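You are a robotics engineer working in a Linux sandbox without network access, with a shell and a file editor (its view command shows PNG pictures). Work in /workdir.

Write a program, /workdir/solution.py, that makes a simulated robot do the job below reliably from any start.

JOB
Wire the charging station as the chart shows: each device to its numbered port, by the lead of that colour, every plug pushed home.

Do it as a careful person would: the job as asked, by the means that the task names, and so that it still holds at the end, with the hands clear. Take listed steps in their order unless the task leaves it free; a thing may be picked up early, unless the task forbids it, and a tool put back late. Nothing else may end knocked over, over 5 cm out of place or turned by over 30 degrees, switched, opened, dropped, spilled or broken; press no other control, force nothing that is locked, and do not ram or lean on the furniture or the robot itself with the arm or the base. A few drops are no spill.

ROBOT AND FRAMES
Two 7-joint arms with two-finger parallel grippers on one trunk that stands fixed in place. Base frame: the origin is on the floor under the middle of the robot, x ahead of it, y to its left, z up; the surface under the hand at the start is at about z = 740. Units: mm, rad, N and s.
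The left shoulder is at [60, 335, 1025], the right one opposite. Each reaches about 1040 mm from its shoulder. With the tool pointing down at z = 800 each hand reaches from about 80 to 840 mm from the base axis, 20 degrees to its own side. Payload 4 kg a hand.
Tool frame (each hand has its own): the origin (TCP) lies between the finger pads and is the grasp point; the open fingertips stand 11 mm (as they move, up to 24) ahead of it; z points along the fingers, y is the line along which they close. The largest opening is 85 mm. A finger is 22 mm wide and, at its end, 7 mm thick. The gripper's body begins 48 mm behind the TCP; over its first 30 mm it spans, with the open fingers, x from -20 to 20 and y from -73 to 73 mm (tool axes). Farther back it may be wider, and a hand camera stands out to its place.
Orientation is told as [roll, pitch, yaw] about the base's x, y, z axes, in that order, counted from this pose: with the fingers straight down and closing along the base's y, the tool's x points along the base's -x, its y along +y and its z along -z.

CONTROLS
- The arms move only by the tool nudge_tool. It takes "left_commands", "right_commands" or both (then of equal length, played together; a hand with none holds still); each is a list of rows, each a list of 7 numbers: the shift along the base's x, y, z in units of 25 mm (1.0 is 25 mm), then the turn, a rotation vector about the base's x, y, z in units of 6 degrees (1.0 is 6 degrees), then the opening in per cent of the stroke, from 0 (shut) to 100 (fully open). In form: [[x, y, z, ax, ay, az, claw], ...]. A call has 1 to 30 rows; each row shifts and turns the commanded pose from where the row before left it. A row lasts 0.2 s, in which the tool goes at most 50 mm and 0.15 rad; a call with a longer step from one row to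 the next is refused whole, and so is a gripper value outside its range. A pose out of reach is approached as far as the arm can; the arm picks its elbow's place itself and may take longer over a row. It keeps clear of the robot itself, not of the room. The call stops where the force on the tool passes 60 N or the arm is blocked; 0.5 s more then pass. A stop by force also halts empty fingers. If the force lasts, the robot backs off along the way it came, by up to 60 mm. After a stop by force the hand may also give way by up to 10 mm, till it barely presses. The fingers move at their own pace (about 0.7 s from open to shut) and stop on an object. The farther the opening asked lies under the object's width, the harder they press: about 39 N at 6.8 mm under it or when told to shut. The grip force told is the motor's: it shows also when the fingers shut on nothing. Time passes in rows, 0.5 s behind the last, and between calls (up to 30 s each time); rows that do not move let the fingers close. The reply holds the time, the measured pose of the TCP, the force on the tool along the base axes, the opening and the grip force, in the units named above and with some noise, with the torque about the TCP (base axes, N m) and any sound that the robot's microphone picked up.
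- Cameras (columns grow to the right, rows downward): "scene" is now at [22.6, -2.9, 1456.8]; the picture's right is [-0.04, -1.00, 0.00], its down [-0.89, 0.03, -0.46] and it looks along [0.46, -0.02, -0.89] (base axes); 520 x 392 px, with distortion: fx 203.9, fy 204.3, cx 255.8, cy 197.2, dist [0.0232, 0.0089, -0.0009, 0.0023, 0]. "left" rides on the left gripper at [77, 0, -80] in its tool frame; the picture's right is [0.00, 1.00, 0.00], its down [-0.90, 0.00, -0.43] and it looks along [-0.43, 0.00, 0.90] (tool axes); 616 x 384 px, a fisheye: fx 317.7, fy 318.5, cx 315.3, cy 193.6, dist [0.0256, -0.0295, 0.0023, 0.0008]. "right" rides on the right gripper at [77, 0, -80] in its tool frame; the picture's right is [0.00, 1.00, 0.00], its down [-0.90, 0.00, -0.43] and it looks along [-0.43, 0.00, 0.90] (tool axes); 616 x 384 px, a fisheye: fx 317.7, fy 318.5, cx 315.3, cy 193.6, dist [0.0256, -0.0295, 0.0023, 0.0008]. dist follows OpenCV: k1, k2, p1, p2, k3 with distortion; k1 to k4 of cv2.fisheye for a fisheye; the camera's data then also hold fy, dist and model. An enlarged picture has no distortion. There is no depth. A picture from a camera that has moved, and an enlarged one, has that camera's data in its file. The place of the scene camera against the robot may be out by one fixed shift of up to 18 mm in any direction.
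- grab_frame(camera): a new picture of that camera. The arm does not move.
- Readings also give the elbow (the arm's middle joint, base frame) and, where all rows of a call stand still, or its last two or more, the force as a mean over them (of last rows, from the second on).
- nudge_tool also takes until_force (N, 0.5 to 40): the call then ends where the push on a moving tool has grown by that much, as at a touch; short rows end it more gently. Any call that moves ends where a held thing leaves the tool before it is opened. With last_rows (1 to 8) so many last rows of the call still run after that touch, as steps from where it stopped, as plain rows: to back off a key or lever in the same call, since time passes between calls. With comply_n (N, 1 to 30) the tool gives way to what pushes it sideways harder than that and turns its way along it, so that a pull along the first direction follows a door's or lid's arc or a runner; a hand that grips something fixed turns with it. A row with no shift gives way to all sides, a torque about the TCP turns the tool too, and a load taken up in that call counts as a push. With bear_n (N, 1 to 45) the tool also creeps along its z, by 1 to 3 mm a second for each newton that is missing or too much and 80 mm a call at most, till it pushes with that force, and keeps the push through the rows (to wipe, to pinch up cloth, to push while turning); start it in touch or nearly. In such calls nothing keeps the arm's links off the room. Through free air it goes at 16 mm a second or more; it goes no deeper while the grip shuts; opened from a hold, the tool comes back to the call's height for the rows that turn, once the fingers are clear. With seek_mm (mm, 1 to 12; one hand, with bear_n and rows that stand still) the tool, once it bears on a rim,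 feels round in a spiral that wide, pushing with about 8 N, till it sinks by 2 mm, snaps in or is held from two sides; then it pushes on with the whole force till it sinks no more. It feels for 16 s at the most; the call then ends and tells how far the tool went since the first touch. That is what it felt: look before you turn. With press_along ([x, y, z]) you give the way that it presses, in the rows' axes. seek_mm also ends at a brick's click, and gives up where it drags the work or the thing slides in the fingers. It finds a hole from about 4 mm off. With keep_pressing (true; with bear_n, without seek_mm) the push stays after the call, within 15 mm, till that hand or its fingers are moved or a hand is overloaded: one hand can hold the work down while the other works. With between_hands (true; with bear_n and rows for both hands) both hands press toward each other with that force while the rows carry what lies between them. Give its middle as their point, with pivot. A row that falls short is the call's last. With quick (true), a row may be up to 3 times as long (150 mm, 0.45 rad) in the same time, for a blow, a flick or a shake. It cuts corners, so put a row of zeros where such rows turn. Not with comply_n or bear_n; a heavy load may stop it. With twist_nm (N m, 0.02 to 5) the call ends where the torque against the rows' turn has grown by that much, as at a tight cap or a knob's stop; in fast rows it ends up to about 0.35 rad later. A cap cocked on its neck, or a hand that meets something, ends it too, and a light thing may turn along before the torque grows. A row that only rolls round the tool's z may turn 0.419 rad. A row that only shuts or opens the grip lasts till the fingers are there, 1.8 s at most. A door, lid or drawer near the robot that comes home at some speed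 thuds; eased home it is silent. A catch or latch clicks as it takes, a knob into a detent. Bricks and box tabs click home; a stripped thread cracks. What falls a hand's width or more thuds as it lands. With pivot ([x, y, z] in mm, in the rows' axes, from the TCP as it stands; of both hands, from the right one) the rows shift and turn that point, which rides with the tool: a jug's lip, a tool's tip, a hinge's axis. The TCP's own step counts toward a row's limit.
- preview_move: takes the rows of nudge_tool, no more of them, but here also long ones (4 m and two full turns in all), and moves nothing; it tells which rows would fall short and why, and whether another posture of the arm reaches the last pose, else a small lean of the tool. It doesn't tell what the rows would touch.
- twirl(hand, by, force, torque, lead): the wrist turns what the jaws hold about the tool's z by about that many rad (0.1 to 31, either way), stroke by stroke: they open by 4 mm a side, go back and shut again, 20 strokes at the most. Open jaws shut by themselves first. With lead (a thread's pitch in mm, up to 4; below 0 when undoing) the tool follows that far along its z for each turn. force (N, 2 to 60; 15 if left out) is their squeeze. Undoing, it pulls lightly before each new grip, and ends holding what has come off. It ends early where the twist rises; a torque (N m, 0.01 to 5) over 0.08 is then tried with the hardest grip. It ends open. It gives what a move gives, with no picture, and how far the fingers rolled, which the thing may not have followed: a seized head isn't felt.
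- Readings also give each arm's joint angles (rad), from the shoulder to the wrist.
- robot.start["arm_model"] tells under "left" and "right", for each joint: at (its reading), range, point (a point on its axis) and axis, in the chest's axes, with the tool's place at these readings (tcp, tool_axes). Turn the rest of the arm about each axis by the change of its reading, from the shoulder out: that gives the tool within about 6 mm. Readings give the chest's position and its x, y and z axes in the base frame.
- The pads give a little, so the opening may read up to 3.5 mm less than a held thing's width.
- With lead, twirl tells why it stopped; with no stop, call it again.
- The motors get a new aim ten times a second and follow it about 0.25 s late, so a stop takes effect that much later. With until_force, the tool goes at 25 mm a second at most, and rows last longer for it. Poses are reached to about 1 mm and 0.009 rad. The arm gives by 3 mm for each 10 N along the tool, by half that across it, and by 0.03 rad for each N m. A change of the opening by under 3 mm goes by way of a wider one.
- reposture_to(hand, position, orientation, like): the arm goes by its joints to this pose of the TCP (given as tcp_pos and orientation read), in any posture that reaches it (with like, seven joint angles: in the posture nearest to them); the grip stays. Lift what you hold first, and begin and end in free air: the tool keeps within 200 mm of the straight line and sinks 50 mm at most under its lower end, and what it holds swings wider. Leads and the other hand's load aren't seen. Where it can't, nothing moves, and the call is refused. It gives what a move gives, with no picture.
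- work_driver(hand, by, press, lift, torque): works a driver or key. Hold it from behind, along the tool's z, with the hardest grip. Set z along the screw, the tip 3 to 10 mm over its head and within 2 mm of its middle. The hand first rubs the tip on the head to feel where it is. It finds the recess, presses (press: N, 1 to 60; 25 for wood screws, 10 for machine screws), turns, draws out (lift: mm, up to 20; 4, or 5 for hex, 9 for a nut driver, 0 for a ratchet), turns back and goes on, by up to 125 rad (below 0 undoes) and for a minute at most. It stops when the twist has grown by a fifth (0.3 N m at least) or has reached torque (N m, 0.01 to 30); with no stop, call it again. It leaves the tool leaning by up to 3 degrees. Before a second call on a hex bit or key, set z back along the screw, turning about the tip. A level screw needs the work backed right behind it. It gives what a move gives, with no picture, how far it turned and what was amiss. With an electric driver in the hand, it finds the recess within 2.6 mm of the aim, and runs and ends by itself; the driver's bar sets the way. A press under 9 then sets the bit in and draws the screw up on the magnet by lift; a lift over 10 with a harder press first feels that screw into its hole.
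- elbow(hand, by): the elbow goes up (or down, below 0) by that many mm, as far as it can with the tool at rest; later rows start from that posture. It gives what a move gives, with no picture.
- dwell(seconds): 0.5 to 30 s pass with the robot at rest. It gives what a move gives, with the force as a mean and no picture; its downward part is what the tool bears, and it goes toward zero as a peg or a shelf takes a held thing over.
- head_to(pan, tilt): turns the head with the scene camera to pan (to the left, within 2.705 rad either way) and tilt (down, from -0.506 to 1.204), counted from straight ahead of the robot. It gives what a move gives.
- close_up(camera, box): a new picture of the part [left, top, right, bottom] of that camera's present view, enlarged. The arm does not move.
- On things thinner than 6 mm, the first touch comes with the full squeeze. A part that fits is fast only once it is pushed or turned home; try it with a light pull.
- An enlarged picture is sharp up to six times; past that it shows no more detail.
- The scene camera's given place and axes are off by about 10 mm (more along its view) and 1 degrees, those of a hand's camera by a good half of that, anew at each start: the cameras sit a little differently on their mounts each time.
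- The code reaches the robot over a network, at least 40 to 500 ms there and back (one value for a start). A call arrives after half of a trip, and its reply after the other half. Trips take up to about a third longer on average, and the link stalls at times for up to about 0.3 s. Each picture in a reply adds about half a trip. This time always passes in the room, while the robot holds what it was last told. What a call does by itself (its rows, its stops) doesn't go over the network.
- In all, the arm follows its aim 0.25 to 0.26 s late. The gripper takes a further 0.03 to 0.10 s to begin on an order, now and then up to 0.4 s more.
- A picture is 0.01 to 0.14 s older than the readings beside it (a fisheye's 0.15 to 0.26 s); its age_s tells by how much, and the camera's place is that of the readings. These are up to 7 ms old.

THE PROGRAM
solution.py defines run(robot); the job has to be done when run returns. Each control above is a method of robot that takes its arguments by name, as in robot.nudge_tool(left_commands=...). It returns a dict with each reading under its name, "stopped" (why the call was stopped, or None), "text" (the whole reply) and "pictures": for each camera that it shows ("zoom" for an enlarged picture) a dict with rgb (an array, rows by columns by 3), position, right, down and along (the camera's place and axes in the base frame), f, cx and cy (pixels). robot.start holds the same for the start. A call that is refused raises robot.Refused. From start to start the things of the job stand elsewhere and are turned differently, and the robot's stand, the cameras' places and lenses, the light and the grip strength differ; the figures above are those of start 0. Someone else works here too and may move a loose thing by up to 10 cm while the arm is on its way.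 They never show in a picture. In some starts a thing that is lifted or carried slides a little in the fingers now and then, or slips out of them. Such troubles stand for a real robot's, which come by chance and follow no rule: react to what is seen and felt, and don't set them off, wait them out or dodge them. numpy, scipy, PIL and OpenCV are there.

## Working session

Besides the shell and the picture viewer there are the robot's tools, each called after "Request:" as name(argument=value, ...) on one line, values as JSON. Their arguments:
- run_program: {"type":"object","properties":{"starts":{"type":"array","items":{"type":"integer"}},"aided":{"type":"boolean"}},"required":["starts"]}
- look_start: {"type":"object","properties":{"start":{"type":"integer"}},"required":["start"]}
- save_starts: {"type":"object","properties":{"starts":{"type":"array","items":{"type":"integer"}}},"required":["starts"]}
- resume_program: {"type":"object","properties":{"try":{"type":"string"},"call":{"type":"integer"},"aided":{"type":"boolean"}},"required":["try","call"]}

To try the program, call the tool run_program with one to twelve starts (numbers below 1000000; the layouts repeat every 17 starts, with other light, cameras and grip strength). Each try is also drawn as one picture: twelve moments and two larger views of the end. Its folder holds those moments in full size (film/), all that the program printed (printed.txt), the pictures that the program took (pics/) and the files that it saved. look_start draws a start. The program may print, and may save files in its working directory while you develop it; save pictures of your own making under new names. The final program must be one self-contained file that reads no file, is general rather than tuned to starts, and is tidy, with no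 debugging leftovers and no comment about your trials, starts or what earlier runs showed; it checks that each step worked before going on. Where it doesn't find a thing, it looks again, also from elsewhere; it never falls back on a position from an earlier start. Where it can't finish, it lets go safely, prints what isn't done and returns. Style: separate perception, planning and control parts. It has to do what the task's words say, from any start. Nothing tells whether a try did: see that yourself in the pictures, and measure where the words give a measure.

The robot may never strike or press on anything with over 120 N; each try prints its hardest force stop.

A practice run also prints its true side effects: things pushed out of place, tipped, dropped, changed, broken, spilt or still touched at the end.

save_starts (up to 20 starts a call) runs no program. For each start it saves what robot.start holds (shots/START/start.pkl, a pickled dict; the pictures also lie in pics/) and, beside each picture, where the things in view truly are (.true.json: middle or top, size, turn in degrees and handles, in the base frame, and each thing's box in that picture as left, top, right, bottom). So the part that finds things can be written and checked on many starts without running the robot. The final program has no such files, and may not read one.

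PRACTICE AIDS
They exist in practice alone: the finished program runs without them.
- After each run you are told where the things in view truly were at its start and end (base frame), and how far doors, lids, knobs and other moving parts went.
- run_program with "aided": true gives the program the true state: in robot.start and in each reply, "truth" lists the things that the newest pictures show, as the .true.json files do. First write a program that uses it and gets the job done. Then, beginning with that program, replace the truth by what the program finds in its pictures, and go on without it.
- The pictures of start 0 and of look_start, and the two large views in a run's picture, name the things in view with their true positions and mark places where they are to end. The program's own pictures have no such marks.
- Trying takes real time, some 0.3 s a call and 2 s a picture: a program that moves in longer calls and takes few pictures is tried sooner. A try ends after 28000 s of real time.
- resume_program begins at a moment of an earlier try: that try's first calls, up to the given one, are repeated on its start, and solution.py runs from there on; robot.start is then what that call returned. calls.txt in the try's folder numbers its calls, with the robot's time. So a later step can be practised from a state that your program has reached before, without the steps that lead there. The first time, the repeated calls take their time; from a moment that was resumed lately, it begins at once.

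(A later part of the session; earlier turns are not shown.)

Request:
run_program(starts=[2,3,4,6,11,14,16,22], aided=true)

```text
start 2: the program ran to its end; ended at 150 s after 104 calls; force stops 0; side effects: none; picture: runs/009_start2/film.png
truly, at the start (base frame, mm): red lead middle [431.0, 156.0, 742.0]; red plug middle [548.0, 184.0, 744.0], turned -90.0 degrees; red plug middle [547.0, 128.0, 744.0], turned -90.0 degrees; blue lead middle [371.0, -118.0, 742.0]; blue plug middle [489.0, -95.0, 744.0], turned -92.0 degrees; blue plug middle [487.0, -151.0, 744.0], turned -92.0 degrees; yellow lead middle [451.0, 256.0, 742.0]; yellow plug middle [564.0, 295.0, 744.0], turned -84.0 degrees; yellow plug middle [570.0, 240.0, 744.0], turned -84.0 degrees; green lead middle [467.0, -16.0, 742.0]; green plug middle [575.0, 37.0, 744.0], turned -77.0 degrees; green plug middle [587.0, -17.0, 744.0], turned -77.0 degrees; travel speaker middle [683.0, -95.0, 775.0], turned -90.0 degrees; pocket router middle [689.0, -195.0, 768.0], turned -90.0 degrees; power bank middle [690.0, 175.0, 768.0], turned -90.0 degrees; scrap tray middle [435.0, -430.0, 755.0], turned -90.0 degrees
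truly, at the end (base frame, mm): red lead middle [430.0, 156.0, 742.0]; red plug middle [548.0, 184.0, 744.0], turned -90.0 degrees; red plug middle [546.0, 127.0, 744.0], turned -90.0 degrees; blue lead middle [372.0, -118.0, 742.0]; blue plug middle [489.0, -95.0, 744.0], turned -92.0 degrees; blue plug middle [488.0, -150.0, 744.0], turned -92.0 degrees; yellow lead middle [450.0, 255.0, 742.0]; yellow plug middle [563.0, 294.0, 744.0], turned -84.0 degrees; yellow plug middle [570.0, 240.0, 744.0], turned -84.0 degrees; green lead middle [467.0, -15.0, 742.0]; green plug middle [575.0, 38.0, 744.0], turned -77.0 degrees; green plug middle [587.0, -17.0, 744.0], turned -77.0 degrees; scrap tray middle [435.0, -430.0, 755.0], turned -90.0 degrees; cover frame middle [430.0, 460.0, 747.0], turned -92.0 degrees; switch module middle [396.0, 601.0, 752.0], turned -93.0 degrees; earpiece speaker middle [450.0, -560.0, 749.0], turned -90.0 degrees
 w 12.4 40.3 None []
lift 112.4 [571.3, 36.4, 789.4] [-0.001, 0.0, 0.227] F [0.3, 0.7, -0.7] [0.02, 0.0, -0.01] w 12.4 40.5 None []
put 114.2 [571.6, 35.2, 764.1] [0.0, 0.0, 0.227] F [-0.4, -0.8, 0.0] [0.03, -0.01, -0.01] w 12.4 40.8 None []
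open 115.9 [573.5, 37.7, 794.7] [0.0, 0.0, 0.227] F [-0.5, 0.4, -0.8] [-0.02, -0.02, 0.0] w 24.2 0.1 None []
down 117.6 [574.3, 37.0, 766.2] [0.002, 0.08, 0.227] F [0.4, 0.5, -0.6] [-0.02, -0.03, -0.01] w 24.2 0.0 None []
shut 119.3 [574.2, 37.0, 766.4] [0.004, 0.08, 0.227] F [0.1, 0.3, -1.1] [-0.02, 0.0, 0.0] w 12.3 40.7 None []
lift 121.0 [573.2, 38.0, 790.6] [0.004, 0.078, 0.227] F [-0.4, -0.4, -0.5] [0.01, 0.0, -0.04] w 12.3 40.8 None []
put 122.8 [573.6, 37.8, 766.2] [0.004, 0.08, 0.227] F [-0.8, -1.0, 1.9] [-0.03, 0.06, -0.01] w 12.3 40.9 None []
open 124.5 [574.5, 38.2, 793.8] [0.004, 0.078, 0.227] F [0.0, -0.1, 0.7] [0.0, -0.01, 0.02] w 24.4 0.1 None []
 125.6 [572.5, 35.8, 845.3] [0.002, 0.002, 0.227] F [-0.1, 1.0, -0.1] [0.03, 0.02, 0.0] w 24.4 0.1 None []
nadir 127.7 [536.0, -150.2, 859.0] [-0.003, 0.0, -0.033] F [-0.9, 0.1, -0.8] [0.01, -0.01, 0.04] w 24.4 0.0 None []
down 130.1 [484.4, -149.3, 763.9] [-0.002, 0.0, -0.031] F [-0.4, 0.4, 1.4] [0.04, 0.01, 0.0] w 24.4 0.4 None []
shut 131.9 [484.2, -149.2, 764.3] [0.0, 0.0, -0.032] F [-0.3, 0.1, 1.2] [0.02, 0.01, 0.0] w 12.5 40.2 None []
lift 133.6 [485.1, -150.7, 789.0] [-0.001, 0.0, -0.032] F [0.4, -0.6, -1.4] [-0.03, -0.03, -0.01] w 12.5 40.7 None []
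put 135.4 [485.3, -150.8, 765.3] [-0.001, 0.0, -0.032] F [0.7, 0.6, -0.3] [0.0, 0.02, 0.01] w 12.5 41.1 None []
open 137.3 [485.9, -150.1, 793.6] [-0.001, -0.002, -0.033] F [-0.2, 0.4, 0.9] [0.01, -0.05, 0.0] w 24.3 0.1 None []
down 139.0 [484.7, -149.8, 765.8] [0.0, -0.026, -0.031] F [-0.7, -0.1, 0.2] [0.0, 0.0, -0.02] w 24.3 0.1 None []
shut 140.9 [484.7, -150.0, 766.0] [0.0, -0.026, -0.031] F [-0.4, 0.6, 0.2] [0.01, -0.05, 0.0] w 12.3 40.3 None []
lift 142.6 [484.3, -149.2, 791.4] [0.0, -0.026, -0.031] F [-0.4, -0.1, 0.9] [0.0, 0.01, -0.04] w 12.3 41.2 None []
put 144.3 [484.6, -150.3, 767.0] [0.0, -0.026, -0.031] F [-0.7, 0.2, -0.6] [0.0, 0.03, 0.03] w 12.3 40.8 None []
open 146.0 [484.6, -149.6, 796.5] [0.0, -0.026, -0.031] F [-0.4, -0.7, 0.5] [0.01, 0.0, -0.02] w 24.2 0.1 None []
 147.1 [486.2, -150.9, 845.5] [0.0, -0.005, -0.033] F [0.0, 1.2, -0.8] [0.01, -0.01, -0.02] w 24.2 0.0 None []
park 149.8 [299.8, -449.5, 959.1] [0.002, 0.002, -0.002] F [-0.4, 1.1, -0.6] [-0.01, 0.02, -0.02] w 24.2 0.0 None []

start 3: the program ran to its end; ended at 171 s after 104 calls; force stops 0; side effects: none; picture: runs/009_start3/film.png
truly, at the start (base frame, mm): red lead middle [360.0, -22.0, 742.0]; red plug middle [477.0, 4.0, 744.0], turned -91.0 degrees; red plug middle [476.0, -52.0, 744.0], turned -91.0 degrees; blue lead middle [323.0, -348.0, 742.0]; blue plug middle [419.0, -276.0, 744.0], turned -67.0 degrees; blue plug middle [441.0, -328.0, 744.0], turned -67.0 degrees; yellow lead middle [375.0, 75.0, 742.0]; yellow plug middle [479.0, 134.0, 744.0], turned -74.0 degrees; yellow plug middle [495.0, 80.0, 744.0], turned -74.0 degrees; green lead middle [353.0, -191.0, 742.0]; green plug middle [445.0, -115.0, 744.0], turned -64.0 degrees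; green plug middle [469.0, -165.0, 744.0], turned -64.0 degrees; power bank middle [590.0, 25.0, 768.0], turned -90.0 degrees; loan phone middle [612.0, 125.0, 768.0], turned -90.0 degrees; pocket router middle [589.0, -345.0, 768.0], turned -90.0 degrees; travel speaker middle [583.0, -245.0, 775.0], turned -90.0 degrees
truly, at the end (base frame, mm): red lead middle [360.0, -22.0, 742.0]; red plug middle [477.0, 4.0, 744.0], turned -91.0 degrees; red plug middle [477.0, -51.0, 744.0], turned -91.0 degrees; blue lead middle [326.0, -351.0, 742.0]; blue plug middle [423.0, -279.0, 744.0], turned -61.0 degrees; blue plug middle [441.0, -328.0, 744.0], turned -67.0 degrees; yellow lead middle [374.0, 75.0, 742.0]; yellow plug middle [478.0, 134.0, 744.0], turned -74.0 degrees; yellow plug middle [495.0, 80.0, 744.0], turned -74.0 degrees; green lead middle [355.0, -194.0, 742.0]; green plug middle [449.0, -118.0, 744.0], turned -59.0 degrees; green plug middle [469.0, -165.0, 744.0], turned -64.0 degrees; switch module middle [296.0, 451.0, 752.0], turned -93.0 degrees; switch module middle [296.0, 504.0, 752.0], turned -86.0 degrees; wide rocker middle [382.0, 482.0, 744.0], turned -94.0 degrees; wide rocker middle [382.0, 418.0, 744.0], turned -93.0 degrees
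t 127.2 [444.8, -122.5, 788.0] [0.037, 0.061, 0.606] F [0.0, -0.2, -0.8] [0.01, 0.0, 0.03] w 12.4 25.3 None []
put 129.6 [445.1, -121.9, 765.2] [0.035, 0.059, 0.606] F [-0.3, 0.4, 5.2] [0.01, -0.01, -0.02] w 12.4 25.8 None []
open 131.9 [445.5, -122.1, 793.6] [0.036, 0.059, 0.606] F [-0.2, 0.2, 0.4] [0.02, -0.03, 0.02] w 23.7 0.0 None []
down 133.9 [448.4, -120.2, 765.8] [0.051, 0.131, 0.606] F [0.6, 0.6, 1.1] [0.03, -0.06, 0.01] w 23.7 0.1 None []
shut 135.9 [448.7, -120.8, 766.1] [0.047, 0.131, 0.606] F [0.6, -0.9, 2.4] [-0.04, -0.07, -0.02] w 12.6 25.8 None []
lift 137.8 [448.4, -120.2, 789.5] [0.05, 0.131, 0.607] F [0.4, 0.5, 0.5] [-0.02, -0.02, 0.0] w 12.4 25.9 None []
put 140.2 [448.7, -119.9, 766.1] [0.049, 0.131, 0.605] F [0.7, 0.8, 0.0] [0.01, 0.03, 0.0] w 12.4 25.4 None []
open 142.1 [448.5, -120.3, 796.4] [0.049, 0.131, 0.607] F [-0.4, 0.8, -0.1] [0.01, -0.01, -0.01] w 24.1 0.0 None []
 143.5 [447.9, -119.9, 846.2] [0.04, 0.057, 0.604] F [-0.5, -0.7, -0.8] [0.03, -0.03, 0.0] w 24.1 0.0 None []
nadir 145.6 [464.5, -262.5, 858.0] [0.04, 0.061, 0.557] F [-0.6, 0.0, 0.1] [0.0, 0.02, -0.01] w 24.1 0.1 None []
down 148.6 [418.2, -282.1, 765.1] [0.039, 0.061, 0.557] F [-1.8, -1.1, 4.8] [-0.06, -0.06, -0.01] w 24.1 0.1 None []
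shut 150.7 [419.5, -283.0, 765.2] [0.035, 0.059, 0.555] F [0.6, -2.4, 2.7] [-0.02, -0.13, 0.02] w 12.6 26.0 None []
lift 152.7 [419.1, -282.3, 788.7] [0.038, 0.061, 0.557] F [0.5, 0.6, -0.5] [0.01, 0.02, 0.0] w 12.6 25.2 None []
put 155.2 [420.5, -281.6, 765.2] [0.038, 0.061, 0.557] F [-1.1, 0.2, 4.7] [0.04, -0.01, 0.05] w 12.6 26.4 None []
open 157.5 [419.3, -282.3, 794.2] [0.037, 0.059, 0.557] F [0.3, 0.5, 1.1] [0.0, 0.04, -0.01] w 23.4 0.0 None []
down 159.4 [421.5, -281.5, 766.0] [0.047, 0.134, 0.557] F [-0.1, -0.3, 3.2] [0.01, -0.01, 0.04] w 23.4 0.1 None []
shut 161.4 [422.0, -281.8, 766.1] [0.049, 0.14, 0.556] F [0.5, -0.5, 3.4] [-0.02, -0.07, 0.03] w 12.9 25.6 None []
lift 163.3 [421.3, -281.9, 789.6] [0.051, 0.141, 0.558] F [0.0, -0.2, 0.1] [-0.01, -0.02, 0.04] w 12.1 25.9 None []
put 165.6 [421.1, -281.2, 766.0] [0.047, 0.135, 0.555] F [-0.9, 0.0, 1.3] [-0.02, 0.05, -0.01] w 12.1 25.8 None []
open 167.5 [421.1, -280.2, 795.6] [0.047, 0.135, 0.557] F [0.3, 0.0, 0.2] [-0.05, 0.0, 0.01] w 23.7 0.0 None []
 168.8 [419.4, -281.5, 846.4] [0.04, 0.058, 0.555] F [0.6, -0.1, 0.2] [0.03, -0.03, 0.01] w 23.7 0.2 None []
park 171.1 [303.5, -456.6, 958.2] [0.044, 0.063, 0.154] F [-1.1, 0.4, 0.9] [0.01, 0.01, 0.03] w 23.7 0.1 None []

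start 4: the program ran to its end; ended at 137 s after 104 calls; force stops 0; side effects: none; picture: runs/009_start4/film.png
truly, at the start (base frame, mm): red lead middle [354.0, 105.0, 744.0]; red plug middle [473.0, 70.0, 745.0], turned -120.0 degrees; red plug middle [436.0, 21.0, 744.0], turned -117.0 degrees; blue lead middle [363.0, -182.0, 742.0]; blue plug middle [483.0, -187.0, 744.0], turned -106.0 degrees; blue plug middle [468.0, -240.0, 744.0], turned -106.0 degrees; yellow lead middle [360.0, 102.0, 744.0]; yellow plug middle [454.0, 175.0, 744.0], turned -69.0 degrees; yellow plug middle [481.0, 122.0, 744.0], turned -66.0 degrees; green lead middle [375.0, -27.0, 742.0]; green plug middle [490.0, -61.0, 744.0], turned -120.0 degrees; green plug middle [462.0, -110.0, 744.0], turned -120.0 degrees; pocket router middle [589.0, -245.0, 768.0], turned -90.0 degrees; travel speaker middle [583.0, -145.0, 775.0], turned -90.0 degrees; power bank middle [590.0, 125.0, 768.0], turned -90.0 degrees; loan phone middle [612.0, 225.0, 768.0], turned -90.0 degrees
truly, at the end (base frame, mm): red lead middle [354.0, 106.0, 744.0]; red plug middle [473.0, 70.0, 745.0], turned -120.0 degrees; red plug middle [436.0, 22.0, 745.0], turned -118.0 degrees; blue lead middle [363.0, -181.0, 742.0]; blue plug middle [483.0, -187.0, 744.0], turned -106.0 degrees; blue plug middle [467.0, -239.0, 744.0], turned -106.0 degrees; yellow lead middle [360.0, 102.0, 744.0]; yellow plug middle [454.0, 174.0, 744.0], turned -69.0 degrees; yellow plug middle [481.0, 122.0, 744.0], turned -66.0 degrees; green lead middle [376.0, -28.0, 742.0]; green plug middle [490.0, -61.0, 744.0], turned -120.0 degrees; green plug middle [464.0, -110.0, 744.0], turned -120.0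 degrees; scrap tray middle [335.0, -480.0, 755.0], turned -90.0 degrees; cover frame middle [330.0, 410.0, 747.0], turned -92.0 degrees; switch module middle [296.0, 551.0, 752.0], turned -93.0 degrees; wide rocker middle [382.0, 518.0, 744.0], turned -93.0 degrees
789.8] [-0.002, 0.0, -0.522] F [-0.3, -0.3, -1.7] [0.02, 0.0, 0.02] w 12.5 27.8 None []
put 104.5 [461.5, -109.4, 765.9] [-0.002, 0.0, -0.522] F [0.2, -0.4, 0.3] [0.04, -0.01, -0.01] w 12.5 27.5 None []
open 106.1 [461.4, -110.7, 795.4] [0.0, 0.0, -0.522] F [1.2, -0.3, 0.1] [-0.01, -0.01, 0.01] w 23.3 0.0 None []
down 107.7 [460.5, -108.6, 765.9] [-0.002, -0.1, -0.524] F [-0.7, 0.2, -0.4] [-0.02, 0.03, -0.03] w 23.3 0.1 None []
shut 109.2 [460.5, -108.6, 765.9] [-0.002, -0.1, -0.524] F [0.5, -0.1, -0.3] [0.02, 0.01, 0.02] w 12.4 28.2 None []
lift 111.0 [460.7, -108.3, 790.6] [-0.002, -0.1, -0.524] F [-0.4, -0.4, 0.3] [0.02, 0.01, 0.01] w 12.4 27.5 None []
put 112.6 [460.4, -107.9, 765.9] [-0.002, -0.1, -0.524] F [-0.4, 0.2, 0.2] [0.03, 0.03, -0.02] w 12.4 27.4 None []
open 114.2 [459.6, -107.9, 796.0] [0.0, -0.1, -0.524] F [0.0, 1.1, 0.0] [-0.03, 0.04, 0.03] w 23.7 0.0 None []
 115.2 [459.0, -107.6, 846.8] [0.002, 0.0, -0.523] F [-0.7, -0.4, 0.2] [0.0, 0.0, 0.02] w 23.7 0.1 None []
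nadir 117.0 [512.7, -252.8, 860.7] [0.003, -0.004, -0.278] F [0.0, 0.0, -0.1] [0.02, -0.02, -0.02] w 23.7 0.1 None []
down 119.1 [465.3, -239.8, 764.9] [0.001, -0.002, -0.278] F [-0.9, 0.4, -0.2] [-0.01, 0.02, 0.02] w 23.7 0.0 None []
shut 120.7 [465.2, -239.9, 764.8] [0.001, -0.002, -0.278] F [0.7, 0.0, -0.2] [-0.03, -0.01, 0.01] w 12.3 27.5 None []
lift 122.3 [464.4, -239.3, 791.2] [0.001, -0.002, -0.278] F [-0.5, 0.7, 0.3] [0.01, 0.02, -0.02] w 12.3 27.9 None []
put 123.9 [463.8, -239.0, 765.0] [0.001, -0.002, -0.278] F [-0.3, -0.1, -0.5] [0.0, 0.02, 0.0] w 12.3 27.8 None []
open 125.5 [464.9, -239.2, 795.3] [0.001, -0.002, -0.278] F [0.3, 0.4, 0.7] [0.01, -0.01, -0.02] w 23.3 0.1 None []
down 127.1 [466.5, -240.0, 764.9] [-0.002, 0.012, -0.275] F [0.1, 0.1, -0.5] [0.01, -0.01, 0.0] w 23.3 0.0 None []
shut 128.7 [466.5, -240.0, 764.9] [-0.002, 0.012, -0.277] F [-0.3, -0.4, 0.5] [0.0, -0.04, 0.0] w 12.4 27.6 None []
lift 130.3 [466.7, -239.8, 791.0] [-0.002, 0.012, -0.277] F [-1.4, 0.2, -0.6] [0.06, -0.04, 0.03] w 12.4 27.7 None []
put 131.8 [466.9, -239.0, 765.3] [-0.002, 0.012, -0.275] F [-0.7, 0.2, -0.1] [0.01, -0.03, 0.02] w 12.4 28.0 None []
open 133.4 [466.8, -238.0, 796.5] [-0.002, 0.012, -0.277] F [-0.3, -0.7, 0.8] [0.02, 0.05, 0.01] w 23.7 0.1 None []
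 134.4 [466.3, -238.4, 845.3] [0.002, 0.0, -0.276] F [0.4, -0.1, -0.4] [0.02, 0.0, 0.02] w 23.7 0.0 None []
park 136.9 [299.7, -449.3, 956.1] [-0.002, -0.003, 0.0] F [0.5, -0.6, -1.0] [0.0, 0.01, 0.0] w 23.7 0.1 None []

start 6: the program ran to its end; ended at 135 s after 104 calls; force stops 0; side effects: none; picture: runs/009_start6/film.png
truly, at the start (base frame, mm): red lead middle [286.0, 31.0, 742.0]; red plug middle [390.0, 91.0, 744.0], turned -74.0 degrees; red plug middle [406.0, 37.0, 744.0], turned -74.0 degrees; blue lead middle [332.0, -299.0, 742.0]; blue plug middle [413.0, -211.0, 744.0], turned -56.0 degrees; blue plug middle [444.0, -257.0, 744.0], turned -56.0 degrees; yellow lead middle [327.0, 147.0, 742.0]; yellow plug middle [425.0, 216.0, 744.0], turned -68.0 degrees; yellow plug middle [446.0, 164.0, 744.0], turned -68.0 degrees; green lead middle [319.0, -172.0, 742.0]; green plug middle [424.0, -114.0, 744.0], turned -75.0 degrees; green plug middle [439.0, -168.0, 744.0], turned -75.0 degrees; power bank middle [540.0, 125.0, 768.0], turned -90.0 degrees; loan phone middle [562.0, 225.0, 768.0], turned -90.0 degrees; travel speaker middle [533.0, -145.0, 775.0], turned -90.0 degrees; pocket router middle [539.0, -245.0, 768.0], turned -90.0 degrees
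truly, at the end (base frame, mm): red lead middle [286.0, 33.0, 742.0]; red plug middle [391.0, 92.0, 744.0], turned -74.0 degrees; red plug middle [406.0, 37.0, 744.0], turned -74.0 degrees; blue lead middle [331.0, -300.0, 742.0]; blue plug middle [412.0, -212.0, 744.0], turned -56.0 degrees; blue plug middle [444.0, -257.0, 744.0], turned -56.0 degrees; yellow lead middle [328.0, 148.0, 742.0]; yellow plug middle [427.0, 217.0, 744.0], turned -68.0 degrees; yellow plug middle [446.0, 164.0, 744.0], turned -68.0 degrees; green lead middle [319.0, -172.0, 742.0]; green plug middle [423.0, -115.0, 744.0], turned -75.0 degrees; green plug middle [439.0, -168.0, 744.0], turned -75.0 degrees; scrap tray middle [285.0, -480.0, 755.0], turned -90.0 degrees; cover frame middle [280.0, 410.0, 747.0], turned -92.0 degrees; wide rocker middle [332.0, 518.0, 744.0], turned -93.0 degrees; switch module middle [246.0, 551.0, 752.0], turned -93.0 degrees
418.7, -116.9, 789.3] [0.004, -0.002, 0.26] F [0.0, 0.3, 1.6] [0.02, -0.03, 0.0] w 12.5 32.8 None []
put 101.8 [418.6, -115.9, 765.5] [0.004, -0.002, 0.26] F [-0.2, 0.6, -0.7] [-0.02, 0.03, 0.0] w 12.5 33.1 None []
open 103.5 [418.6, -115.3, 795.6] [0.004, -0.004, 0.26] F [0.8, 0.6, 0.2] [0.01, 0.04, 0.01] w 23.2 0.0 None []
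down 105.2 [417.7, -117.4, 767.0] [-0.002, -0.11, 0.26] F [0.1, -0.3, -0.4] [0.01, -0.03, -0.05] w 23.2 0.0 None []
shut 106.8 [417.7, -117.3, 767.0] [-0.002, -0.11, 0.26] F [-0.4, 0.2, 0.1] [-0.01, 0.01, -0.03] w 12.5 32.8 None []
lift 108.4 [417.5, -117.4, 793.6] [-0.002, -0.11, 0.26] F [0.2, 0.8, -0.4] [0.03, 0.0, -0.01] w 12.5 32.4 None []
put 109.9 [416.5, -117.1, 768.8] [-0.002, -0.11, 0.26] F [0.5, -0.4, 0.7] [0.0, -0.01, 0.0] w 12.5 32.8 None []
open 111.5 [417.3, -117.4, 799.3] [-0.003, -0.11, 0.26] F [-0.5, -0.5, -0.7] [0.02, 0.02, 0.02] w 23.4 0.0 None []
 112.5 [417.1, -117.1, 848.9] [0.005, -0.002, 0.26] F [0.1, -0.3, -0.2] [0.0, -0.01, -0.01] w 23.4 0.0 None []
nadir 114.1 [451.8, -186.0, 861.5] [0.0, 0.001, 0.592] F [-0.6, -0.5, -0.8] [-0.01, 0.04, 0.01] w 23.4 0.2 None []
down 116.3 [411.0, -212.4, 767.9] [0.0, 0.001, 0.592] F [-0.1, 0.0, 0.5] [0.03, 0.02, -0.01] w 23.4 0.0 None []
shut 118.2 [411.0, -212.4, 767.8] [-0.002, 0.001, 0.592] F [0.2, 0.5, 1.1] [0.0, 0.02, 0.0] w 12.3 32.8 None []
lift 119.8 [410.4, -212.0, 791.0] [-0.002, 0.001, 0.592] F [-0.8, -0.1, -0.3] [-0.01, 0.03, 0.0] w 12.3 32.5 None []
put 121.3 [409.7, -211.6, 767.7] [-0.002, 0.002, 0.594] F [-0.3, -0.9, 5.8] [-0.01, 0.02, -0.01] w 12.3 33.3 None []
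open 123.4 [411.4, -213.8, 796.0] [-0.002, 0.0, 0.591] F [-0.1, 0.0, 0.1] [0.02, -0.01, 0.03] w 23.7 0.1 None []
down 125.0 [410.9, -214.7, 767.1] [0.004, -0.066, 0.592] F [0.2, -0.4, -0.6] [0.03, -0.06, 0.01] w 23.7 0.1 None []
shut 126.6 [410.9, -214.7, 767.3] [0.002, -0.066, 0.592] F [-0.6, -0.4, 0.1] [0.0, 0.0, -0.01] w 12.5 33.0 None []
lift 128.2 [411.1, -214.2, 792.2] [0.002, -0.066, 0.592] F [0.0, 0.0, 0.3] [0.01, 0.02, 0.0] w 12.5 32.9 None []
put 129.8 [409.7, -213.7, 767.1] [0.004, -0.068, 0.593] F [0.0, 0.5, 0.6] [0.04, 0.01, -0.01] w 12.5 32.2 None []
open 131.4 [410.0, -213.6, 798.3] [0.002, -0.068, 0.592] F [0.0, -0.1, 0.8] [-0.02, 0.01, -0.02] w 23.4 0.0 None []
 132.4 [411.6, -212.8, 848.9] [-0.002, -0.003, 0.592] F [-0.1, 0.1, -0.7] [-0.05, 0.03, 0.02] w 23.4 0.0 None []
park 134.6 [301.0, -452.6, 961.9] [0.005, -0.005, -0.002] F [-0.3, 0.3, -0.6] [-0.04, 0.01, 0.0] w 23.4 0.0 None []

start 11: the program ran to its end; ended at 143 s after 104 calls; force stops 0; side effects: none; picture: runs/009_start11/film.png
truly, at the start (base frame, mm): red lead middle [372.0, 58.0, 742.0]; red plug middle [486.0, 95.0, 744.0], turned -86.0 degrees; red plug middle [491.0, 39.0, 744.0], turned -86.0 degrees; blue lead middle [380.0, -169.0, 742.0]; blue plug middle [495.0, -134.0, 744.0], turned -86.0 degrees; blue plug middle [498.0, -190.0, 744.0], turned -86.0 degrees; yellow lead middle [375.0, 290.0, 742.0]; yellow plug middle [487.0, 246.0, 744.0], turned -125.0 degrees; yellow plug middle [455.0, 201.0, 744.0], turned -125.0 degrees; green lead middle [416.0, -54.0, 742.0]; green plug middle [531.0, -24.0, 744.0], turned -89.0 degrees; green plug middle [532.0, -80.0, 744.0], turned -89.0 degrees; travel speaker middle [633.0, -95.0, 775.0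], turned -90.0 degrees; pocket router middle [639.0, -195.0, 768.0], turned -90.0 degrees; power bank middle [640.0, 175.0, 768.0], turned -90.0 degrees; scrap tray middle [385.0, -430.0, 755.0], turned -90.0 degrees
truly, at the end (base frame, mm): red lead middle [372.0, 58.0, 742.0]; red plug middle [486.0, 94.0, 744.0], turned -86.0 degrees; red plug middle [491.0, 39.0, 744.0], turned -86.0 degrees; blue lead middle [380.0, -169.0, 742.0]; blue plug middle [495.0, -135.0, 744.0], turned -86.0 degrees; blue plug middle [498.0, -190.0, 744.0], turned -86.0 degrees; yellow lead middle [374.0, 291.0, 742.0]; yellow plug middle [487.0, 246.0, 744.0], turned -125.0 degrees; yellow plug middle [453.0, 202.0, 744.0], turned -125.0 degrees; green lead middle [417.0, -54.0, 742.0]; green plug middle [533.0, -24.0, 744.0], turned -89.0 degrees; green plug middle [532.0, -80.0, 744.0], turned -89.0 degrees; cover frame middle [380.0, 460.0, 747.0], turned -92.0 degrees; scrap tray middle [385.0, -430.0, 755.0], turned -90.0 degrees; earpiece speaker middle [400.0, -560.0, 749.0], turned -90.0 degrees; switch module middle [346.0, 601.0, 752.0], turned -93.0 degrees
6.9 [527.8, -24.6, 789.8] [0.0, 0.003, 0.019] F [0.9, -0.4, 0.2] [0.02, 0.02, 0.0] w 12.6 23.0 None []
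put 108.6 [529.4, -23.2, 764.7] [0.0, 0.003, 0.019] F [0.1, -0.4, 0.2] [0.0, -0.01, -0.01] w 12.6 22.6 None []
open 110.3 [529.7, -23.6, 795.5] [0.002, 0.002, 0.019] F [0.1, 0.3, 0.5] [0.03, -0.02, -0.01] w 23.7 0.0 None []
down 112.0 [526.4, -24.4, 766.4] [-0.002, -0.113, 0.019] F [0.2, 0.2, 0.3] [-0.03, -0.02, -0.04] w 23.7 0.0 None []
shut 113.6 [526.4, -24.4, 766.5] [-0.002, -0.113, 0.019] F [0.4, -0.1, -0.1] [0.01, -0.03, 0.0] w 12.5 23.0 None []
lift 115.3 [525.4, -24.2, 792.1] [-0.002, -0.113, 0.019] F [-0.2, 0.2, 0.1] [0.01, -0.01, -0.02] w 12.5 23.2 None []
put 117.1 [526.6, -24.0, 767.1] [-0.002, -0.113, 0.019] F [0.9, 0.2, 0.1] [0.01, -0.02, -0.03] w 12.5 22.7 None []
open 118.7 [527.0, -24.3, 797.8] [-0.002, -0.114, 0.017] F [-0.4, -0.1, -1.0] [0.01, -0.01, 0.0] w 23.5 0.0 None []
 119.8 [527.7, -24.2, 847.2] [0.004, -0.004, 0.019] F [-0.4, -0.5, 0.2] [0.02, 0.09, -0.01] w 23.5 0.0 None []
nadir 121.5 [541.9, -130.3, 857.3] [0.002, 0.004, 0.068] F [0.6, 0.5, 0.5] [0.02, 0.02, -0.03] w 23.5 0.1 None []
down 123.8 [491.5, -134.4, 765.4] [0.0, 0.005, 0.068] F [-0.6, 0.0, 1.1] [0.02, 0.02, -0.01] w 23.5 0.1 None []
shut 125.5 [491.5, -134.4, 765.5] [0.0, 0.005, 0.068] F [-0.8, 0.9, -0.3] [0.01, 0.02, -0.01] w 12.4 22.9 None []
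lift 127.2 [492.9, -134.0, 791.0] [0.0, 0.004, 0.068] F [0.8, 0.2, 0.5] [0.0, 0.01, -0.01] w 12.4 22.8 None []
put 128.9 [491.4, -133.2, 765.9] [0.0, 0.005, 0.068] F [-0.4, -0.1, -0.1] [-0.01, 0.0, 0.04] w 12.4 23.4 None []
open 130.6 [492.6, -133.9, 795.1] [0.002, 0.004, 0.068] F [-1.1, 0.2, 0.5] [0.04, 0.02, 0.01] w 23.7 0.1 None []
down 132.3 [495.7, -134.0, 768.1] [-0.004, 0.049, 0.07] F [-0.2, -0.5, 0.6] [0.0, -0.01, -0.01] w 23.7 0.0 None []
shut 133.9 [495.8, -134.2, 768.2] [-0.003, 0.049, 0.068] F [-0.5, -0.8, -0.5] [0.01, -0.01, 0.0] w 12.2 22.3 None []
lift 135.6 [495.2, -133.6, 791.4] [-0.003, 0.049, 0.068] F [-0.5, 0.4, 0.0] [-0.02, -0.01, -0.02] w 12.2 23.1 None []
put 137.4 [496.0, -134.2, 768.2] [-0.005, 0.049, 0.068] F [1.1, -0.6, 1.7] [-0.02, 0.03, 0.0] w 12.2 22.9 None []
open 139.0 [495.2, -134.0, 797.9] [-0.005, 0.047, 0.068] F [-1.1, 0.1, 0.5] [0.01, 0.01, -0.02] w 23.7 0.0 None []
 140.1 [494.6, -134.1, 848.7] [0.002, 0.0, 0.07] F [-0.9, -0.8, -1.4] [0.01, -0.01, 0.03] w 23.7 0.0 None []
park 142.9 [299.0, -453.3, 963.0] [0.002, -0.002, 0.003] F [0.3, -0.2, -0.5] [-0.02, -0.01, 0.02] w 23.7 0.1 None []

start 14: the program ran to its end; ended at 147 s after 96 calls; force stops 0; side effects: none; picture: runs/009_start14/film.png
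truly, at the start (base frame, mm): red lead middle [413.0, -76.0, 742.0]; red plug middle [514.0, -11.0, 744.0], turned -71.0 degrees; red plug middle [532.0, -64.0, 744.0], turned -71.0 degrees; blue lead middle [438.0, -239.0, 743.0]; blue plug middle [553.0, -273.0, 744.0], turned -119.0 degrees; blue plug middle [525.0, -322.0, 744.0], turned -119.0 degrees; yellow lead middle [380.0, 77.0, 742.0]; yellow plug middle [500.0, 83.0, 744.0], turned -101.0 degrees; yellow plug middle [489.0, 28.0, 744.0], turned -101.0 degrees; green lead middle [414.0, -260.0, 744.0]; green plug middle [503.0, -179.0, 745.0], turned -62.0 degrees; green plug middle [528.0, -228.0, 745.0], turned -60.0 degrees; pocket router middle [639.0, -345.0, 768.0], turned -90.0 degrees; travel speaker middle [633.0, -245.0, 775.0], turned -90.0 degrees; power bank middle [640.0, 25.0, 768.0], turned -90.0 degrees; scrap tray middle [385.0, -580.0, 755.0], turned -90.0 degrees
truly, at the end (base frame, mm): red lead middle [413.0, -76.0, 742.0]; red plug middle [514.0, -11.0, 744.0], turned -71.0 degrees; red plug middle [532.0, -64.0, 744.0], turned -71.0 degrees; blue lead middle [438.0, -240.0, 743.0]; blue plug middle [553.0, -273.0, 744.0], turned -119.0 degrees; blue plug middle [525.0, -323.0, 744.0], turned -119.0 degrees; yellow lead middle [380.0, 77.0, 742.0]; yellow plug middle [500.0, 83.0, 744.0], turned -101.0 degrees; yellow plug middle [489.0, 28.0, 744.0], turned -101.0 degrees; green lead middle [415.0, -260.0, 744.0]; green plug middle [505.0, -179.0, 745.0], turned -61.0 degrees; green plug middle [528.0, -228.0, 745.0], turned -59.0 degrees; scrap tray middle [385.0, -580.0, 755.0], turned -90.0 degrees; switch module middle [346.0, 557.0, 752.0], turned -92.0 degrees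; switch module middle [346.0, 504.0, 752.0], turned -86.0 degrees; switch module middle [346.0, 610.0, 752.0], turned -85.0 degrees
, 0.6] [-0.01, -0.02, 0.03] w 85.3 0.1 None []
dev 106.6 [533.1, -300.8, 848.0] [-0.077, -0.504, 0.221] F [0.1, -0.6, -0.1] [0.01, 0.0, 0.01] w 85.3 0.1 None []
 109.0 [498.8, -307.3, 885.0] [0.051, 0.08, 0.199] F [-0.3, 0.1, -0.4] [-0.03, 0.02, -0.02] w 24.0 0.0 None []
nadir 111.1 [548.3, -163.0, 856.7] [0.052, 0.085, 0.689] F [0.4, -0.6, -0.4] [-0.01, 0.02, -0.04] w 24.0 0.1 None []
down 113.9 [506.0, -185.5, 769.9] [0.061, 0.082, 0.691] F [-3.6, 1.4, 14.8] [0.18, 0.21, 0.01] w 25.1 2.9 None []
shut 116.0 [507.9, -186.3, 771.8] [0.054, 0.073, 0.684] F [-1.3, 0.0, 18.4] [0.11, -0.07, -0.01] w 0.1 16.0 None []
lift 117.5 [506.3, -186.4, 777.3] [0.054, 0.084, 0.684] F [0.4, -0.4, -0.9] [-0.01, 0.02, -0.04] w 0.1 18.9 stopped in row 4 (right hand): the held thing left the tool; []
 118.9 [500.5, -181.1, 808.2] [-0.002, -0.004, 0.489] F [-0.2, 0.0, -0.6] [0.0, -0.05, 0.0] w 24.1 0.0 None []
 119.9 [498.6, -179.7, 847.3] [-0.002, -0.004, 0.49] F [0.5, -0.7, -0.6] [-0.05, 0.02, -0.01] w 24.1 0.0 None []
nadir 122.8 [565.1, -345.9, 861.6] [-0.002, -0.002, -0.499] F [-0.7, 0.6, 0.2] [0.03, -0.01, 0.01] w 24.1 0.1 None []
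down 125.5 [522.0, -320.6, 766.2] [-0.002, -0.002, -0.509] F [0.1, 0.9, 0.1] [0.01, 0.02, 0.02] w 24.1 0.1 None []
shut 127.5 [522.1, -320.4, 766.4] [-0.002, -0.002, -0.508] F [0.0, 0.3, -0.3] [0.0, 0.03, 0.04] w 12.3 25.8 None []
lift 129.4 [522.4, -320.9, 790.8] [-0.002, -0.002, -0.509] F [0.5, 0.2, -0.3] [0.01, 0.01, -0.04] w 12.3 26.0 None []
put 131.5 [522.3, -320.6, 766.2] [-0.002, -0.002, -0.509] F [0.2, 0.4, 1.0] [0.02, -0.03, -0.02] w 12.3 25.6 None []
open 133.4 [522.5, -319.8, 796.3] [-0.002, -0.002, -0.509] F [-0.2, 0.7, -0.2] [0.02, 0.0, 0.02] w 23.7 0.1 None []
down 135.2 [520.6, -320.2, 768.2] [0.0, -0.117, -0.51] F [0.8, 0.1, -1.6] [0.01, 0.0, -0.02] w 23.7 0.1 None []
shut 137.2 [520.7, -320.1, 768.3] [0.0, -0.117, -0.51] F [0.0, 0.6, 0.4] [0.02, 0.03, 0.01] w 12.3 26.1 None []
lift 139.1 [521.2, -320.3, 792.8] [0.0, -0.117, -0.508] F [0.6, 0.3, 0.8] [0.0, -0.05, -0.02] w 12.3 25.8 None []
put 141.3 [520.5, -320.4, 768.3] [0.0, -0.117, -0.51] F [0.2, -0.8, 0.4] [0.01, 0.01, -0.03] w 12.3 25.7 None []
open 143.2 [520.7, -319.9, 799.5] [0.002, -0.117, -0.508] F [0.1, 0.4, 1.0] [-0.03, 0.0, 0.01] w 23.7 0.1 None []
 144.4 [520.2, -321.7, 849.3] [0.0, 0.0, -0.505] F [0.2, -1.0, -0.4] [0.03, 0.03, 0.03] w 23.7 0.0 None []
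park 146.8 [300.2, -450.2, 958.3] [0.004, -0.005, 0.0] F [0.3, 0.8, 0.2] [-0.02, 0.02, -0.01] w 23.7 0.0 None []

start 16: the program ran to its end; ended at 136 s after 104 calls; force stops 0; side effects: none; picture: runs/009_start16/film.png
truly, at the start (base frame, mm): red lead middle [425.0, -32.0, 742.0]; red plug middle [500.0, 62.0, 744.0], turned -52.0 degrees; red plug middle [534.0, 17.0, 744.0], turned -52.0 degrees; blue lead middle [338.0, -170.0, 743.0]; blue plug middle [434.0, -94.0, 744.0], turned -65.0 degrees; blue plug middle [454.0, -147.0, 744.0], turned -64.0 degrees; yellow lead middle [415.0, 204.0, 742.0]; yellow plug middle [520.0, 262.0, 744.0], turned -75.0 degrees; yellow plug middle [535.0, 208.0, 744.0], turned -75.0 degrees; green lead middle [415.0, -161.0, 742.0]; green plug middle [510.0, -88.0, 744.0], turned -66.0 degrees; green plug middle [533.0, -139.0, 744.0], turned -66.0 degrees; power bank middle [640.0, 125.0, 768.0], turned -90.0 degrees; loan phone middle [662.0, 225.0, 768.0], turned -90.0 degrees; cover frame middle [510.0, 410.0, 747.0], turned -87.0 degrees; socket module middle [625.0, 425.0, 754.0], turned -86.0 degrees
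truly, at the end (base frame, mm): red lead middle [424.0, -32.0, 742.0]; red plug middle [499.0, 61.0, 744.0], turned -52.0 degrees; red plug middle [534.0, 17.0, 744.0], turned -52.0 degrees; blue lead middle [338.0, -169.0, 743.0]; blue plug middle [434.0, -93.0, 744.0], turned -65.0 degrees; blue plug middle [454.0, -147.0, 744.0], turned -63.0 degrees; yellow lead middle [415.0, 204.0, 742.0]; yellow plug middle [520.0, 261.0, 744.0], turned -75.0 degrees; yellow plug middle [535.0, 208.0, 744.0], turned -75.0 degrees; green lead middle [416.0, -161.0, 742.0]; green plug middle [510.0, -87.0, 744.0], turned -66.0 degrees; green plug middle [533.0, -139.0, 744.0], turned -66.0 degrees; scrap tray middle [385.0, -480.0, 755.0], turned -90.0 degrees; cover frame middle [380.0, 410.0, 747.0], turned -92.0 degrees; switch module middle [346.0, 551.0, 752.0], turned -93.0 degrees; wide rocker middle [432.0, 518.0, 744.0], turned -93.0 degrees
-0.1, 0.6] [0.0, -0.01, -0.01] w 12.5 31.3 None []
lift 102.2 [508.0, -88.1, 790.2] [-0.002, 0.0, 0.415] F [-0.5, 0.3, -0.3] [0.03, -0.02, 0.01] w 12.5 31.4 None []
put 103.8 [508.6, -87.8, 764.8] [-0.002, 0.0, 0.415] F [0.3, 0.3, 0.3] [0.0, 0.0, -0.02] w 12.5 31.7 None []
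open 105.4 [508.6, -88.1, 796.6] [-0.002, -0.002, 0.415] F [0.6, -0.6, 0.8] [0.04, 0.02, 0.0] w 23.8 0.0 None []
down 107.1 [507.2, -88.9, 766.9] [0.0, 0.047, 0.415] F [0.7, 1.2, 0.4] [0.0, 0.01, 0.01] w 23.8 0.0 None []
shut 108.7 [507.2, -89.1, 766.8] [0.0, 0.047, 0.415] F [0.7, 0.7, -0.5] [0.0, 0.0, 0.01] w 12.4 32.3 None []
lift 110.3 [506.9, -88.1, 791.6] [0.0, 0.047, 0.415] F [0.1, -0.1, -0.9] [0.0, 0.01, -0.02] w 12.4 31.6 None []
put 111.9 [507.1, -88.2, 766.4] [0.0, 0.047, 0.415] F [0.9, 0.9, 0.5] [0.03, -0.01, -0.05] w 12.4 32.2 None []
open 113.5 [506.9, -89.2, 796.5] [0.0, 0.047, 0.415] F [0.9, -1.1, -0.6] [0.04, -0.01, 0.02] w 23.5 0.1 None []
 114.5 [507.4, -88.5, 847.3] [0.005, 0.0, 0.417] F [0.2, 0.3, 0.0] [0.01, 0.02, 0.0] w 23.5 0.0 None []
nadir 115.8 [477.0, -73.9, 859.7] [0.002, 0.0, 0.433] F [-0.3, -0.4, 0.6] [0.0, 0.0, 0.0] w 23.5 0.0 None []
down 118.0 [432.2, -94.8, 765.2] [0.002, 0.0, 0.433] F [0.0, 0.1, 0.3] [-0.01, 0.0, 0.0] w 23.5 0.1 None []
shut 119.6 [432.2, -94.8, 765.3] [0.002, 0.0, 0.433] F [0.7, -0.5, 0.0] [0.0, 0.02, -0.02] w 12.4 31.7 None []
lift 121.2 [431.6, -94.9, 790.5] [0.002, 0.0, 0.433] F [0.3, -0.2, -0.1] [0.02, 0.02, -0.02] w 12.4 31.7 None []
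put 122.8 [431.4, -94.6, 765.4] [0.002, 0.0, 0.433] F [0.4, -0.5, -0.1] [0.0, 0.03, -0.03] w 12.4 31.8 None []
open 124.4 [431.3, -95.3, 795.4] [0.002, 0.0, 0.433] F [0.0, 0.1, -0.9] [0.0, 0.02, -0.02] w 23.7 0.0 None []
down 126.1 [433.1, -93.6, 766.9] [0.003, -0.019, 0.433] F [0.3, -0.1, -0.3] [0.01, 0.01, 0.06] w 23.7 0.0 None []
shut 127.7 [433.1, -93.6, 767.1] [0.003, -0.019, 0.433] F [0.0, 0.1, 0.3] [-0.02, 0.01, 0.02] w 12.4 31.7 None []
lift 129.3 [433.9, -93.5, 791.8] [0.003, -0.019, 0.433] F [0.0, 0.3, 0.2] [0.02, -0.01, 0.01] w 12.4 32.2 None []
put 130.9 [433.7, -93.5, 767.0] [0.003, -0.019, 0.433] F [-0.8, -0.1, 1.6] [-0.02, 0.0, -0.01] w 12.4 31.6 None []
open 132.6 [432.9, -94.1, 797.7] [0.003, -0.019, 0.433] F [1.3, -0.7, 0.5] [0.0, 0.01, 0.0] w 23.6 0.1 None []
 133.6 [432.9, -94.2, 848.1] [0.003, -0.002, 0.433] F [-0.6, -0.1, 0.6] [0.01, 0.0, -0.01] w 23.6 0.0 None []
park 136.2 [300.5, -449.1, 958.4] [0.002, -0.001, 0.005] F [-0.2, 0.1, -0.3] [-0.01, 0.03, -0.01] w 23.6 0.1 None []

start 22: the program ran to its end; ended at 133 s after 104 calls; force stops 0; side effects: none; picture: runs/009_start22/film.png
truly, at the start (base frame, mm): red lead middle [346.0, -40.0, 742.0]; red plug middle [435.0, 40.0, 744.0], turned -62.0 degrees; red plug middle [462.0, -9.0, 744.0], turned -62.0 degrees; blue lead middle [331.0, -278.0, 743.0]; blue plug middle [451.0, -268.0, 744.0], turned -92.0 degrees; blue plug middle [441.0, -319.0, 744.0], turned -100.0 degrees; yellow lead middle [263.0, 97.0, 742.0]; yellow plug middle [380.0, 69.0, 744.0], turned -117.0 degrees; yellow plug middle [354.0, 19.0, 744.0], turned -117.0 degrees; green lead middle [336.0, -205.0, 743.0]; green plug middle [442.0, -144.0, 744.0], turned -74.0 degrees; green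 plug middle [453.0, -200.0, 744.0], turned -73.0 degrees; loan phone middle [612.0, 175.0, 768.0], turned -90.0 degrees; power bank middle [590.0, 75.0, 768.0], turned -90.0 degrees; travel speaker middle [583.0, -195.0, 775.0], turned -90.0 degrees; pocket router middle [589.0, -295.0, 768.0], turned -90.0 degrees
truly, at the end (base frame, mm): red lead middle [347.0, -38.0, 742.0]; red plug middle [439.0, 42.0, 744.0], turned -62.0 degrees; red plug middle [462.0, -9.0, 744.0], turned -61.0 degrees; blue lead middle [330.0, -278.0, 743.0]; blue plug middle [451.0, -268.0, 744.0], turned -92.0 degrees; blue plug middle [441.0, -319.0, 744.0], turned -100.0 degrees; yellow lead middle [262.0, 98.0, 742.0]; yellow plug middle [380.0, 69.0, 744.0], turned -117.0 degrees; yellow plug middle [352.0, 21.0, 744.0], turned -117.0 degrees; green lead middle [336.0, -206.0, 743.0]; green plug middle [442.0, -145.0, 744.0], turned -74.0 degrees; green plug middle [453.0, -201.0, 744.0], turned -72.0 degrees; switch module middle [296.0, 501.0, 752.0], turned -93.0 degrees; scrap tray middle [335.0, -530.0, 755.0], turned -90.0 degrees; wide rocker middle [382.0, 468.0, 744.0], turned -93.0 degrees; cover frame middle [330.0, 360.0, 747.0], turned -92.0 degrees
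 100.1 [440.0, -144.8, 788.8] [0.0, 0.001, 0.281] F [0.5, 1.7, 0.1] [0.0, 0.0, -0.02] w 12.4 41.7 None []
put 101.5 [438.5, -145.5, 765.3] [0.002, 0.001, 0.281] F [0.0, 0.3, 0.3] [0.0, 0.01, -0.04] w 12.4 41.9 None []
open 103.1 [439.1, -145.2, 795.0] [0.002, 0.002, 0.28] F [0.2, 0.1, -0.7] [0.0, 0.01, -0.02] w 24.2 0.0 None []
down 104.6 [439.1, -145.6, 767.3] [-0.004, -0.014, 0.281] F [-0.2, 0.2, -0.3] [-0.02, -0.01, 0.0] w 24.2 0.0 None []
shut 106.2 [439.2, -145.5, 767.5] [0.002, -0.016, 0.281] F [0.8, -0.2, -1.9] [0.03, 0.02, 0.0] w 12.4 41.7 None []
lift 107.8 [439.4, -145.7, 791.7] [0.002, -0.016, 0.281] F [-0.5, 0.7, -0.7] [0.0, -0.03, 0.01] w 12.4 41.4 None []
put 109.2 [439.4, -146.0, 767.1] [0.002, -0.016, 0.282] F [-1.0, -0.8, 2.9] [-0.02, -0.02, 0.02] w 12.4 41.9 None []
open 111.2 [440.0, -146.0, 796.2] [0.002, -0.018, 0.281] F [0.2, 0.5, 0.1] [0.01, 0.02, -0.01] w 24.5 0.0 None []
 112.1 [439.0, -146.0, 847.6] [0.0, -0.005, 0.279] F [-0.7, 0.7, 0.0] [-0.02, 0.01, -0.01] w 24.5 0.1 None []
nadir 114.1 [490.3, -325.8, 858.9] [0.0, 0.0, -0.173] F [0.5, -0.2, 0.3] [-0.04, -0.01, -0.01] w 24.5 0.0 None []
down 116.1 [440.4, -317.8, 765.4] [0.002, 0.0, -0.173] F [-0.2, -0.5, -0.6] [0.03, 0.05, -0.04] w 24.5 0.1 None []
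shut 117.7 [440.4, -317.7, 765.5] [0.002, 0.0, -0.173] F [0.5, -0.1, 0.4] [0.02, 0.01, 0.01] w 12.6 41.7 None []
lift 119.3 [440.4, -318.2, 790.5] [0.002, 0.0, -0.173] F [0.4, -0.2, 0.3] [-0.02, -0.02, -0.01] w 12.6 41.6 None []
put 120.7 [440.4, -318.9, 765.9] [0.002, 0.0, -0.173] F [0.6, 0.0, -0.6] [-0.02, -0.02, 0.01] w 12.6 41.6 None []
open 122.2 [439.9, -319.4, 796.6] [0.002, 0.0, -0.173] F [0.9, -0.3, 0.1] [0.02, -0.04, -0.01] w 24.3 0.0 None []
down 123.8 [435.7, -317.4, 766.1] [0.002, 0.0, -0.173] F [-0.5, 0.4, 1.2] [0.02, -0.01, -0.01] w 24.3 0.1 None []
shut 125.6 [435.7, -318.2, 766.2] [0.002, 0.0, -0.173] F [0.7, -0.4, -0.3] [0.0, 0.05, 0.05] w 12.3 41.9 None []
lift 127.1 [436.2, -319.1, 791.1] [0.002, 0.0, -0.173] F [0.3, -0.1, 0.2] [0.01, -0.01, -0.01] w 12.3 42.1 None []
put 128.6 [435.0, -318.4, 767.7] [0.002, 0.002, -0.173] F [-0.1, 0.4, -0.7] [-0.02, 0.0, 0.0] w 12.3 41.8 None []
open 130.1 [436.7, -318.3, 797.8] [0.002, 0.0, -0.173] F [-0.5, -0.7, -0.6] [-0.03, 0.0, 0.02] w 24.1 0.0 None []
 131.1 [434.5, -318.1, 847.7] [0.002, 0.0, -0.173] F [0.3, -0.4, 0.6] [0.01, 0.03, 0.01] w 24.1 0.0 None []
park 132.6 [298.2, -450.6, 961.6] [-0.002, -0.001, -0.002] F [0.7, -1.8, -0.3] [0.03, -0.01, 0.0] w 24.1 0.0 None []
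```

```bash
cd /workdir; for d in $(ls -d runs/009*); do echo $d; grep -E "reach|stopped|heard|Error" $d/printed.txt | sed -E 's/ F \[.* w / w /' | cut -c1-220; done
```

```text
runs/009_start11
runs/009_start14
 14.1 [472.8, 35.2, 904.8] [-0.003, 0.0, 0.002] w 85.1 0.0 None ['left hand out of reach, approached as far as the arm can: row 11 (row 11: joint 1 at its end (1 is at the shoulder); short by 7.0 mm and 0.0 rad)']
cal 15.1 [473.4, 35.5, 904.3] [-0.002, -0.009, 0.0] w 85.1 0.1 None ['left hand out of reach, approached as far as the arm can: row 1 (row 1: joint 1 at its end (1 is at the shoulder); short by 28.0 mm and 0.122 rad)']
cal 17.2 [477.1, 36.2, 903.6] [-0.011, 0.019, 0.009] w 85.1 0.0 None ['left hand out of reach, approached as far as the arm can: row 1 (row 1: joint 1 at its end (1 is at the shoulder); short by 8.0 mm and 0.087 rad)']
cal 18.8 [477.8, 35.6, 904.7] [-0.002, -0.002, 0.044] w 85.1 0.2 None ['left hand out of reach, approached as far as the arm can: row 1 (row 1: joint 1 at its end (1 is at the shoulder); short by 5.0 mm and 0.07 rad)']
park 84.1 [249.8, 547.3, 1003.1] [-0.173, 0.307, -0.473] w 24.0 0.0 None ['left hand out of reach, approached as far as the arm can: row 11 (row 11: joint 6, 7 at its end (1 is at the shoulder); short by 33.0 mm and 0.01
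cal 95.8 [564.6, -97.5, 843.1] [-0.017, -0.262, -0.346] w 85.3 0.0 None ['right hand out of reach, approached as far as the arm can: row 4 (row 4: joint 7 at its end (1 is at the shoulder); short by 4.0 mm and 0.105 rad)
lift 117.5 [506.3, -186.4, 777.3] [0.054, 0.084, 0.684] w 0.1 18.9 stopped in row 4 (right hand): the held thing left the tool; []
runs/009_start16
runs/009_start2
runs/009_start22
runs/009_start3
cal 104.1 [513.4, -96.6, 842.7] [-0.016, -0.288, -0.391] w 85.0 0.0 None ['right hand out of reach, approached as far as the arm can: row 5 (row 5: joint 7 at its end (1 is at the shoulder); short by 5.0 mm and 0.122 rad
runs/009_start4
runs/009_start6
```

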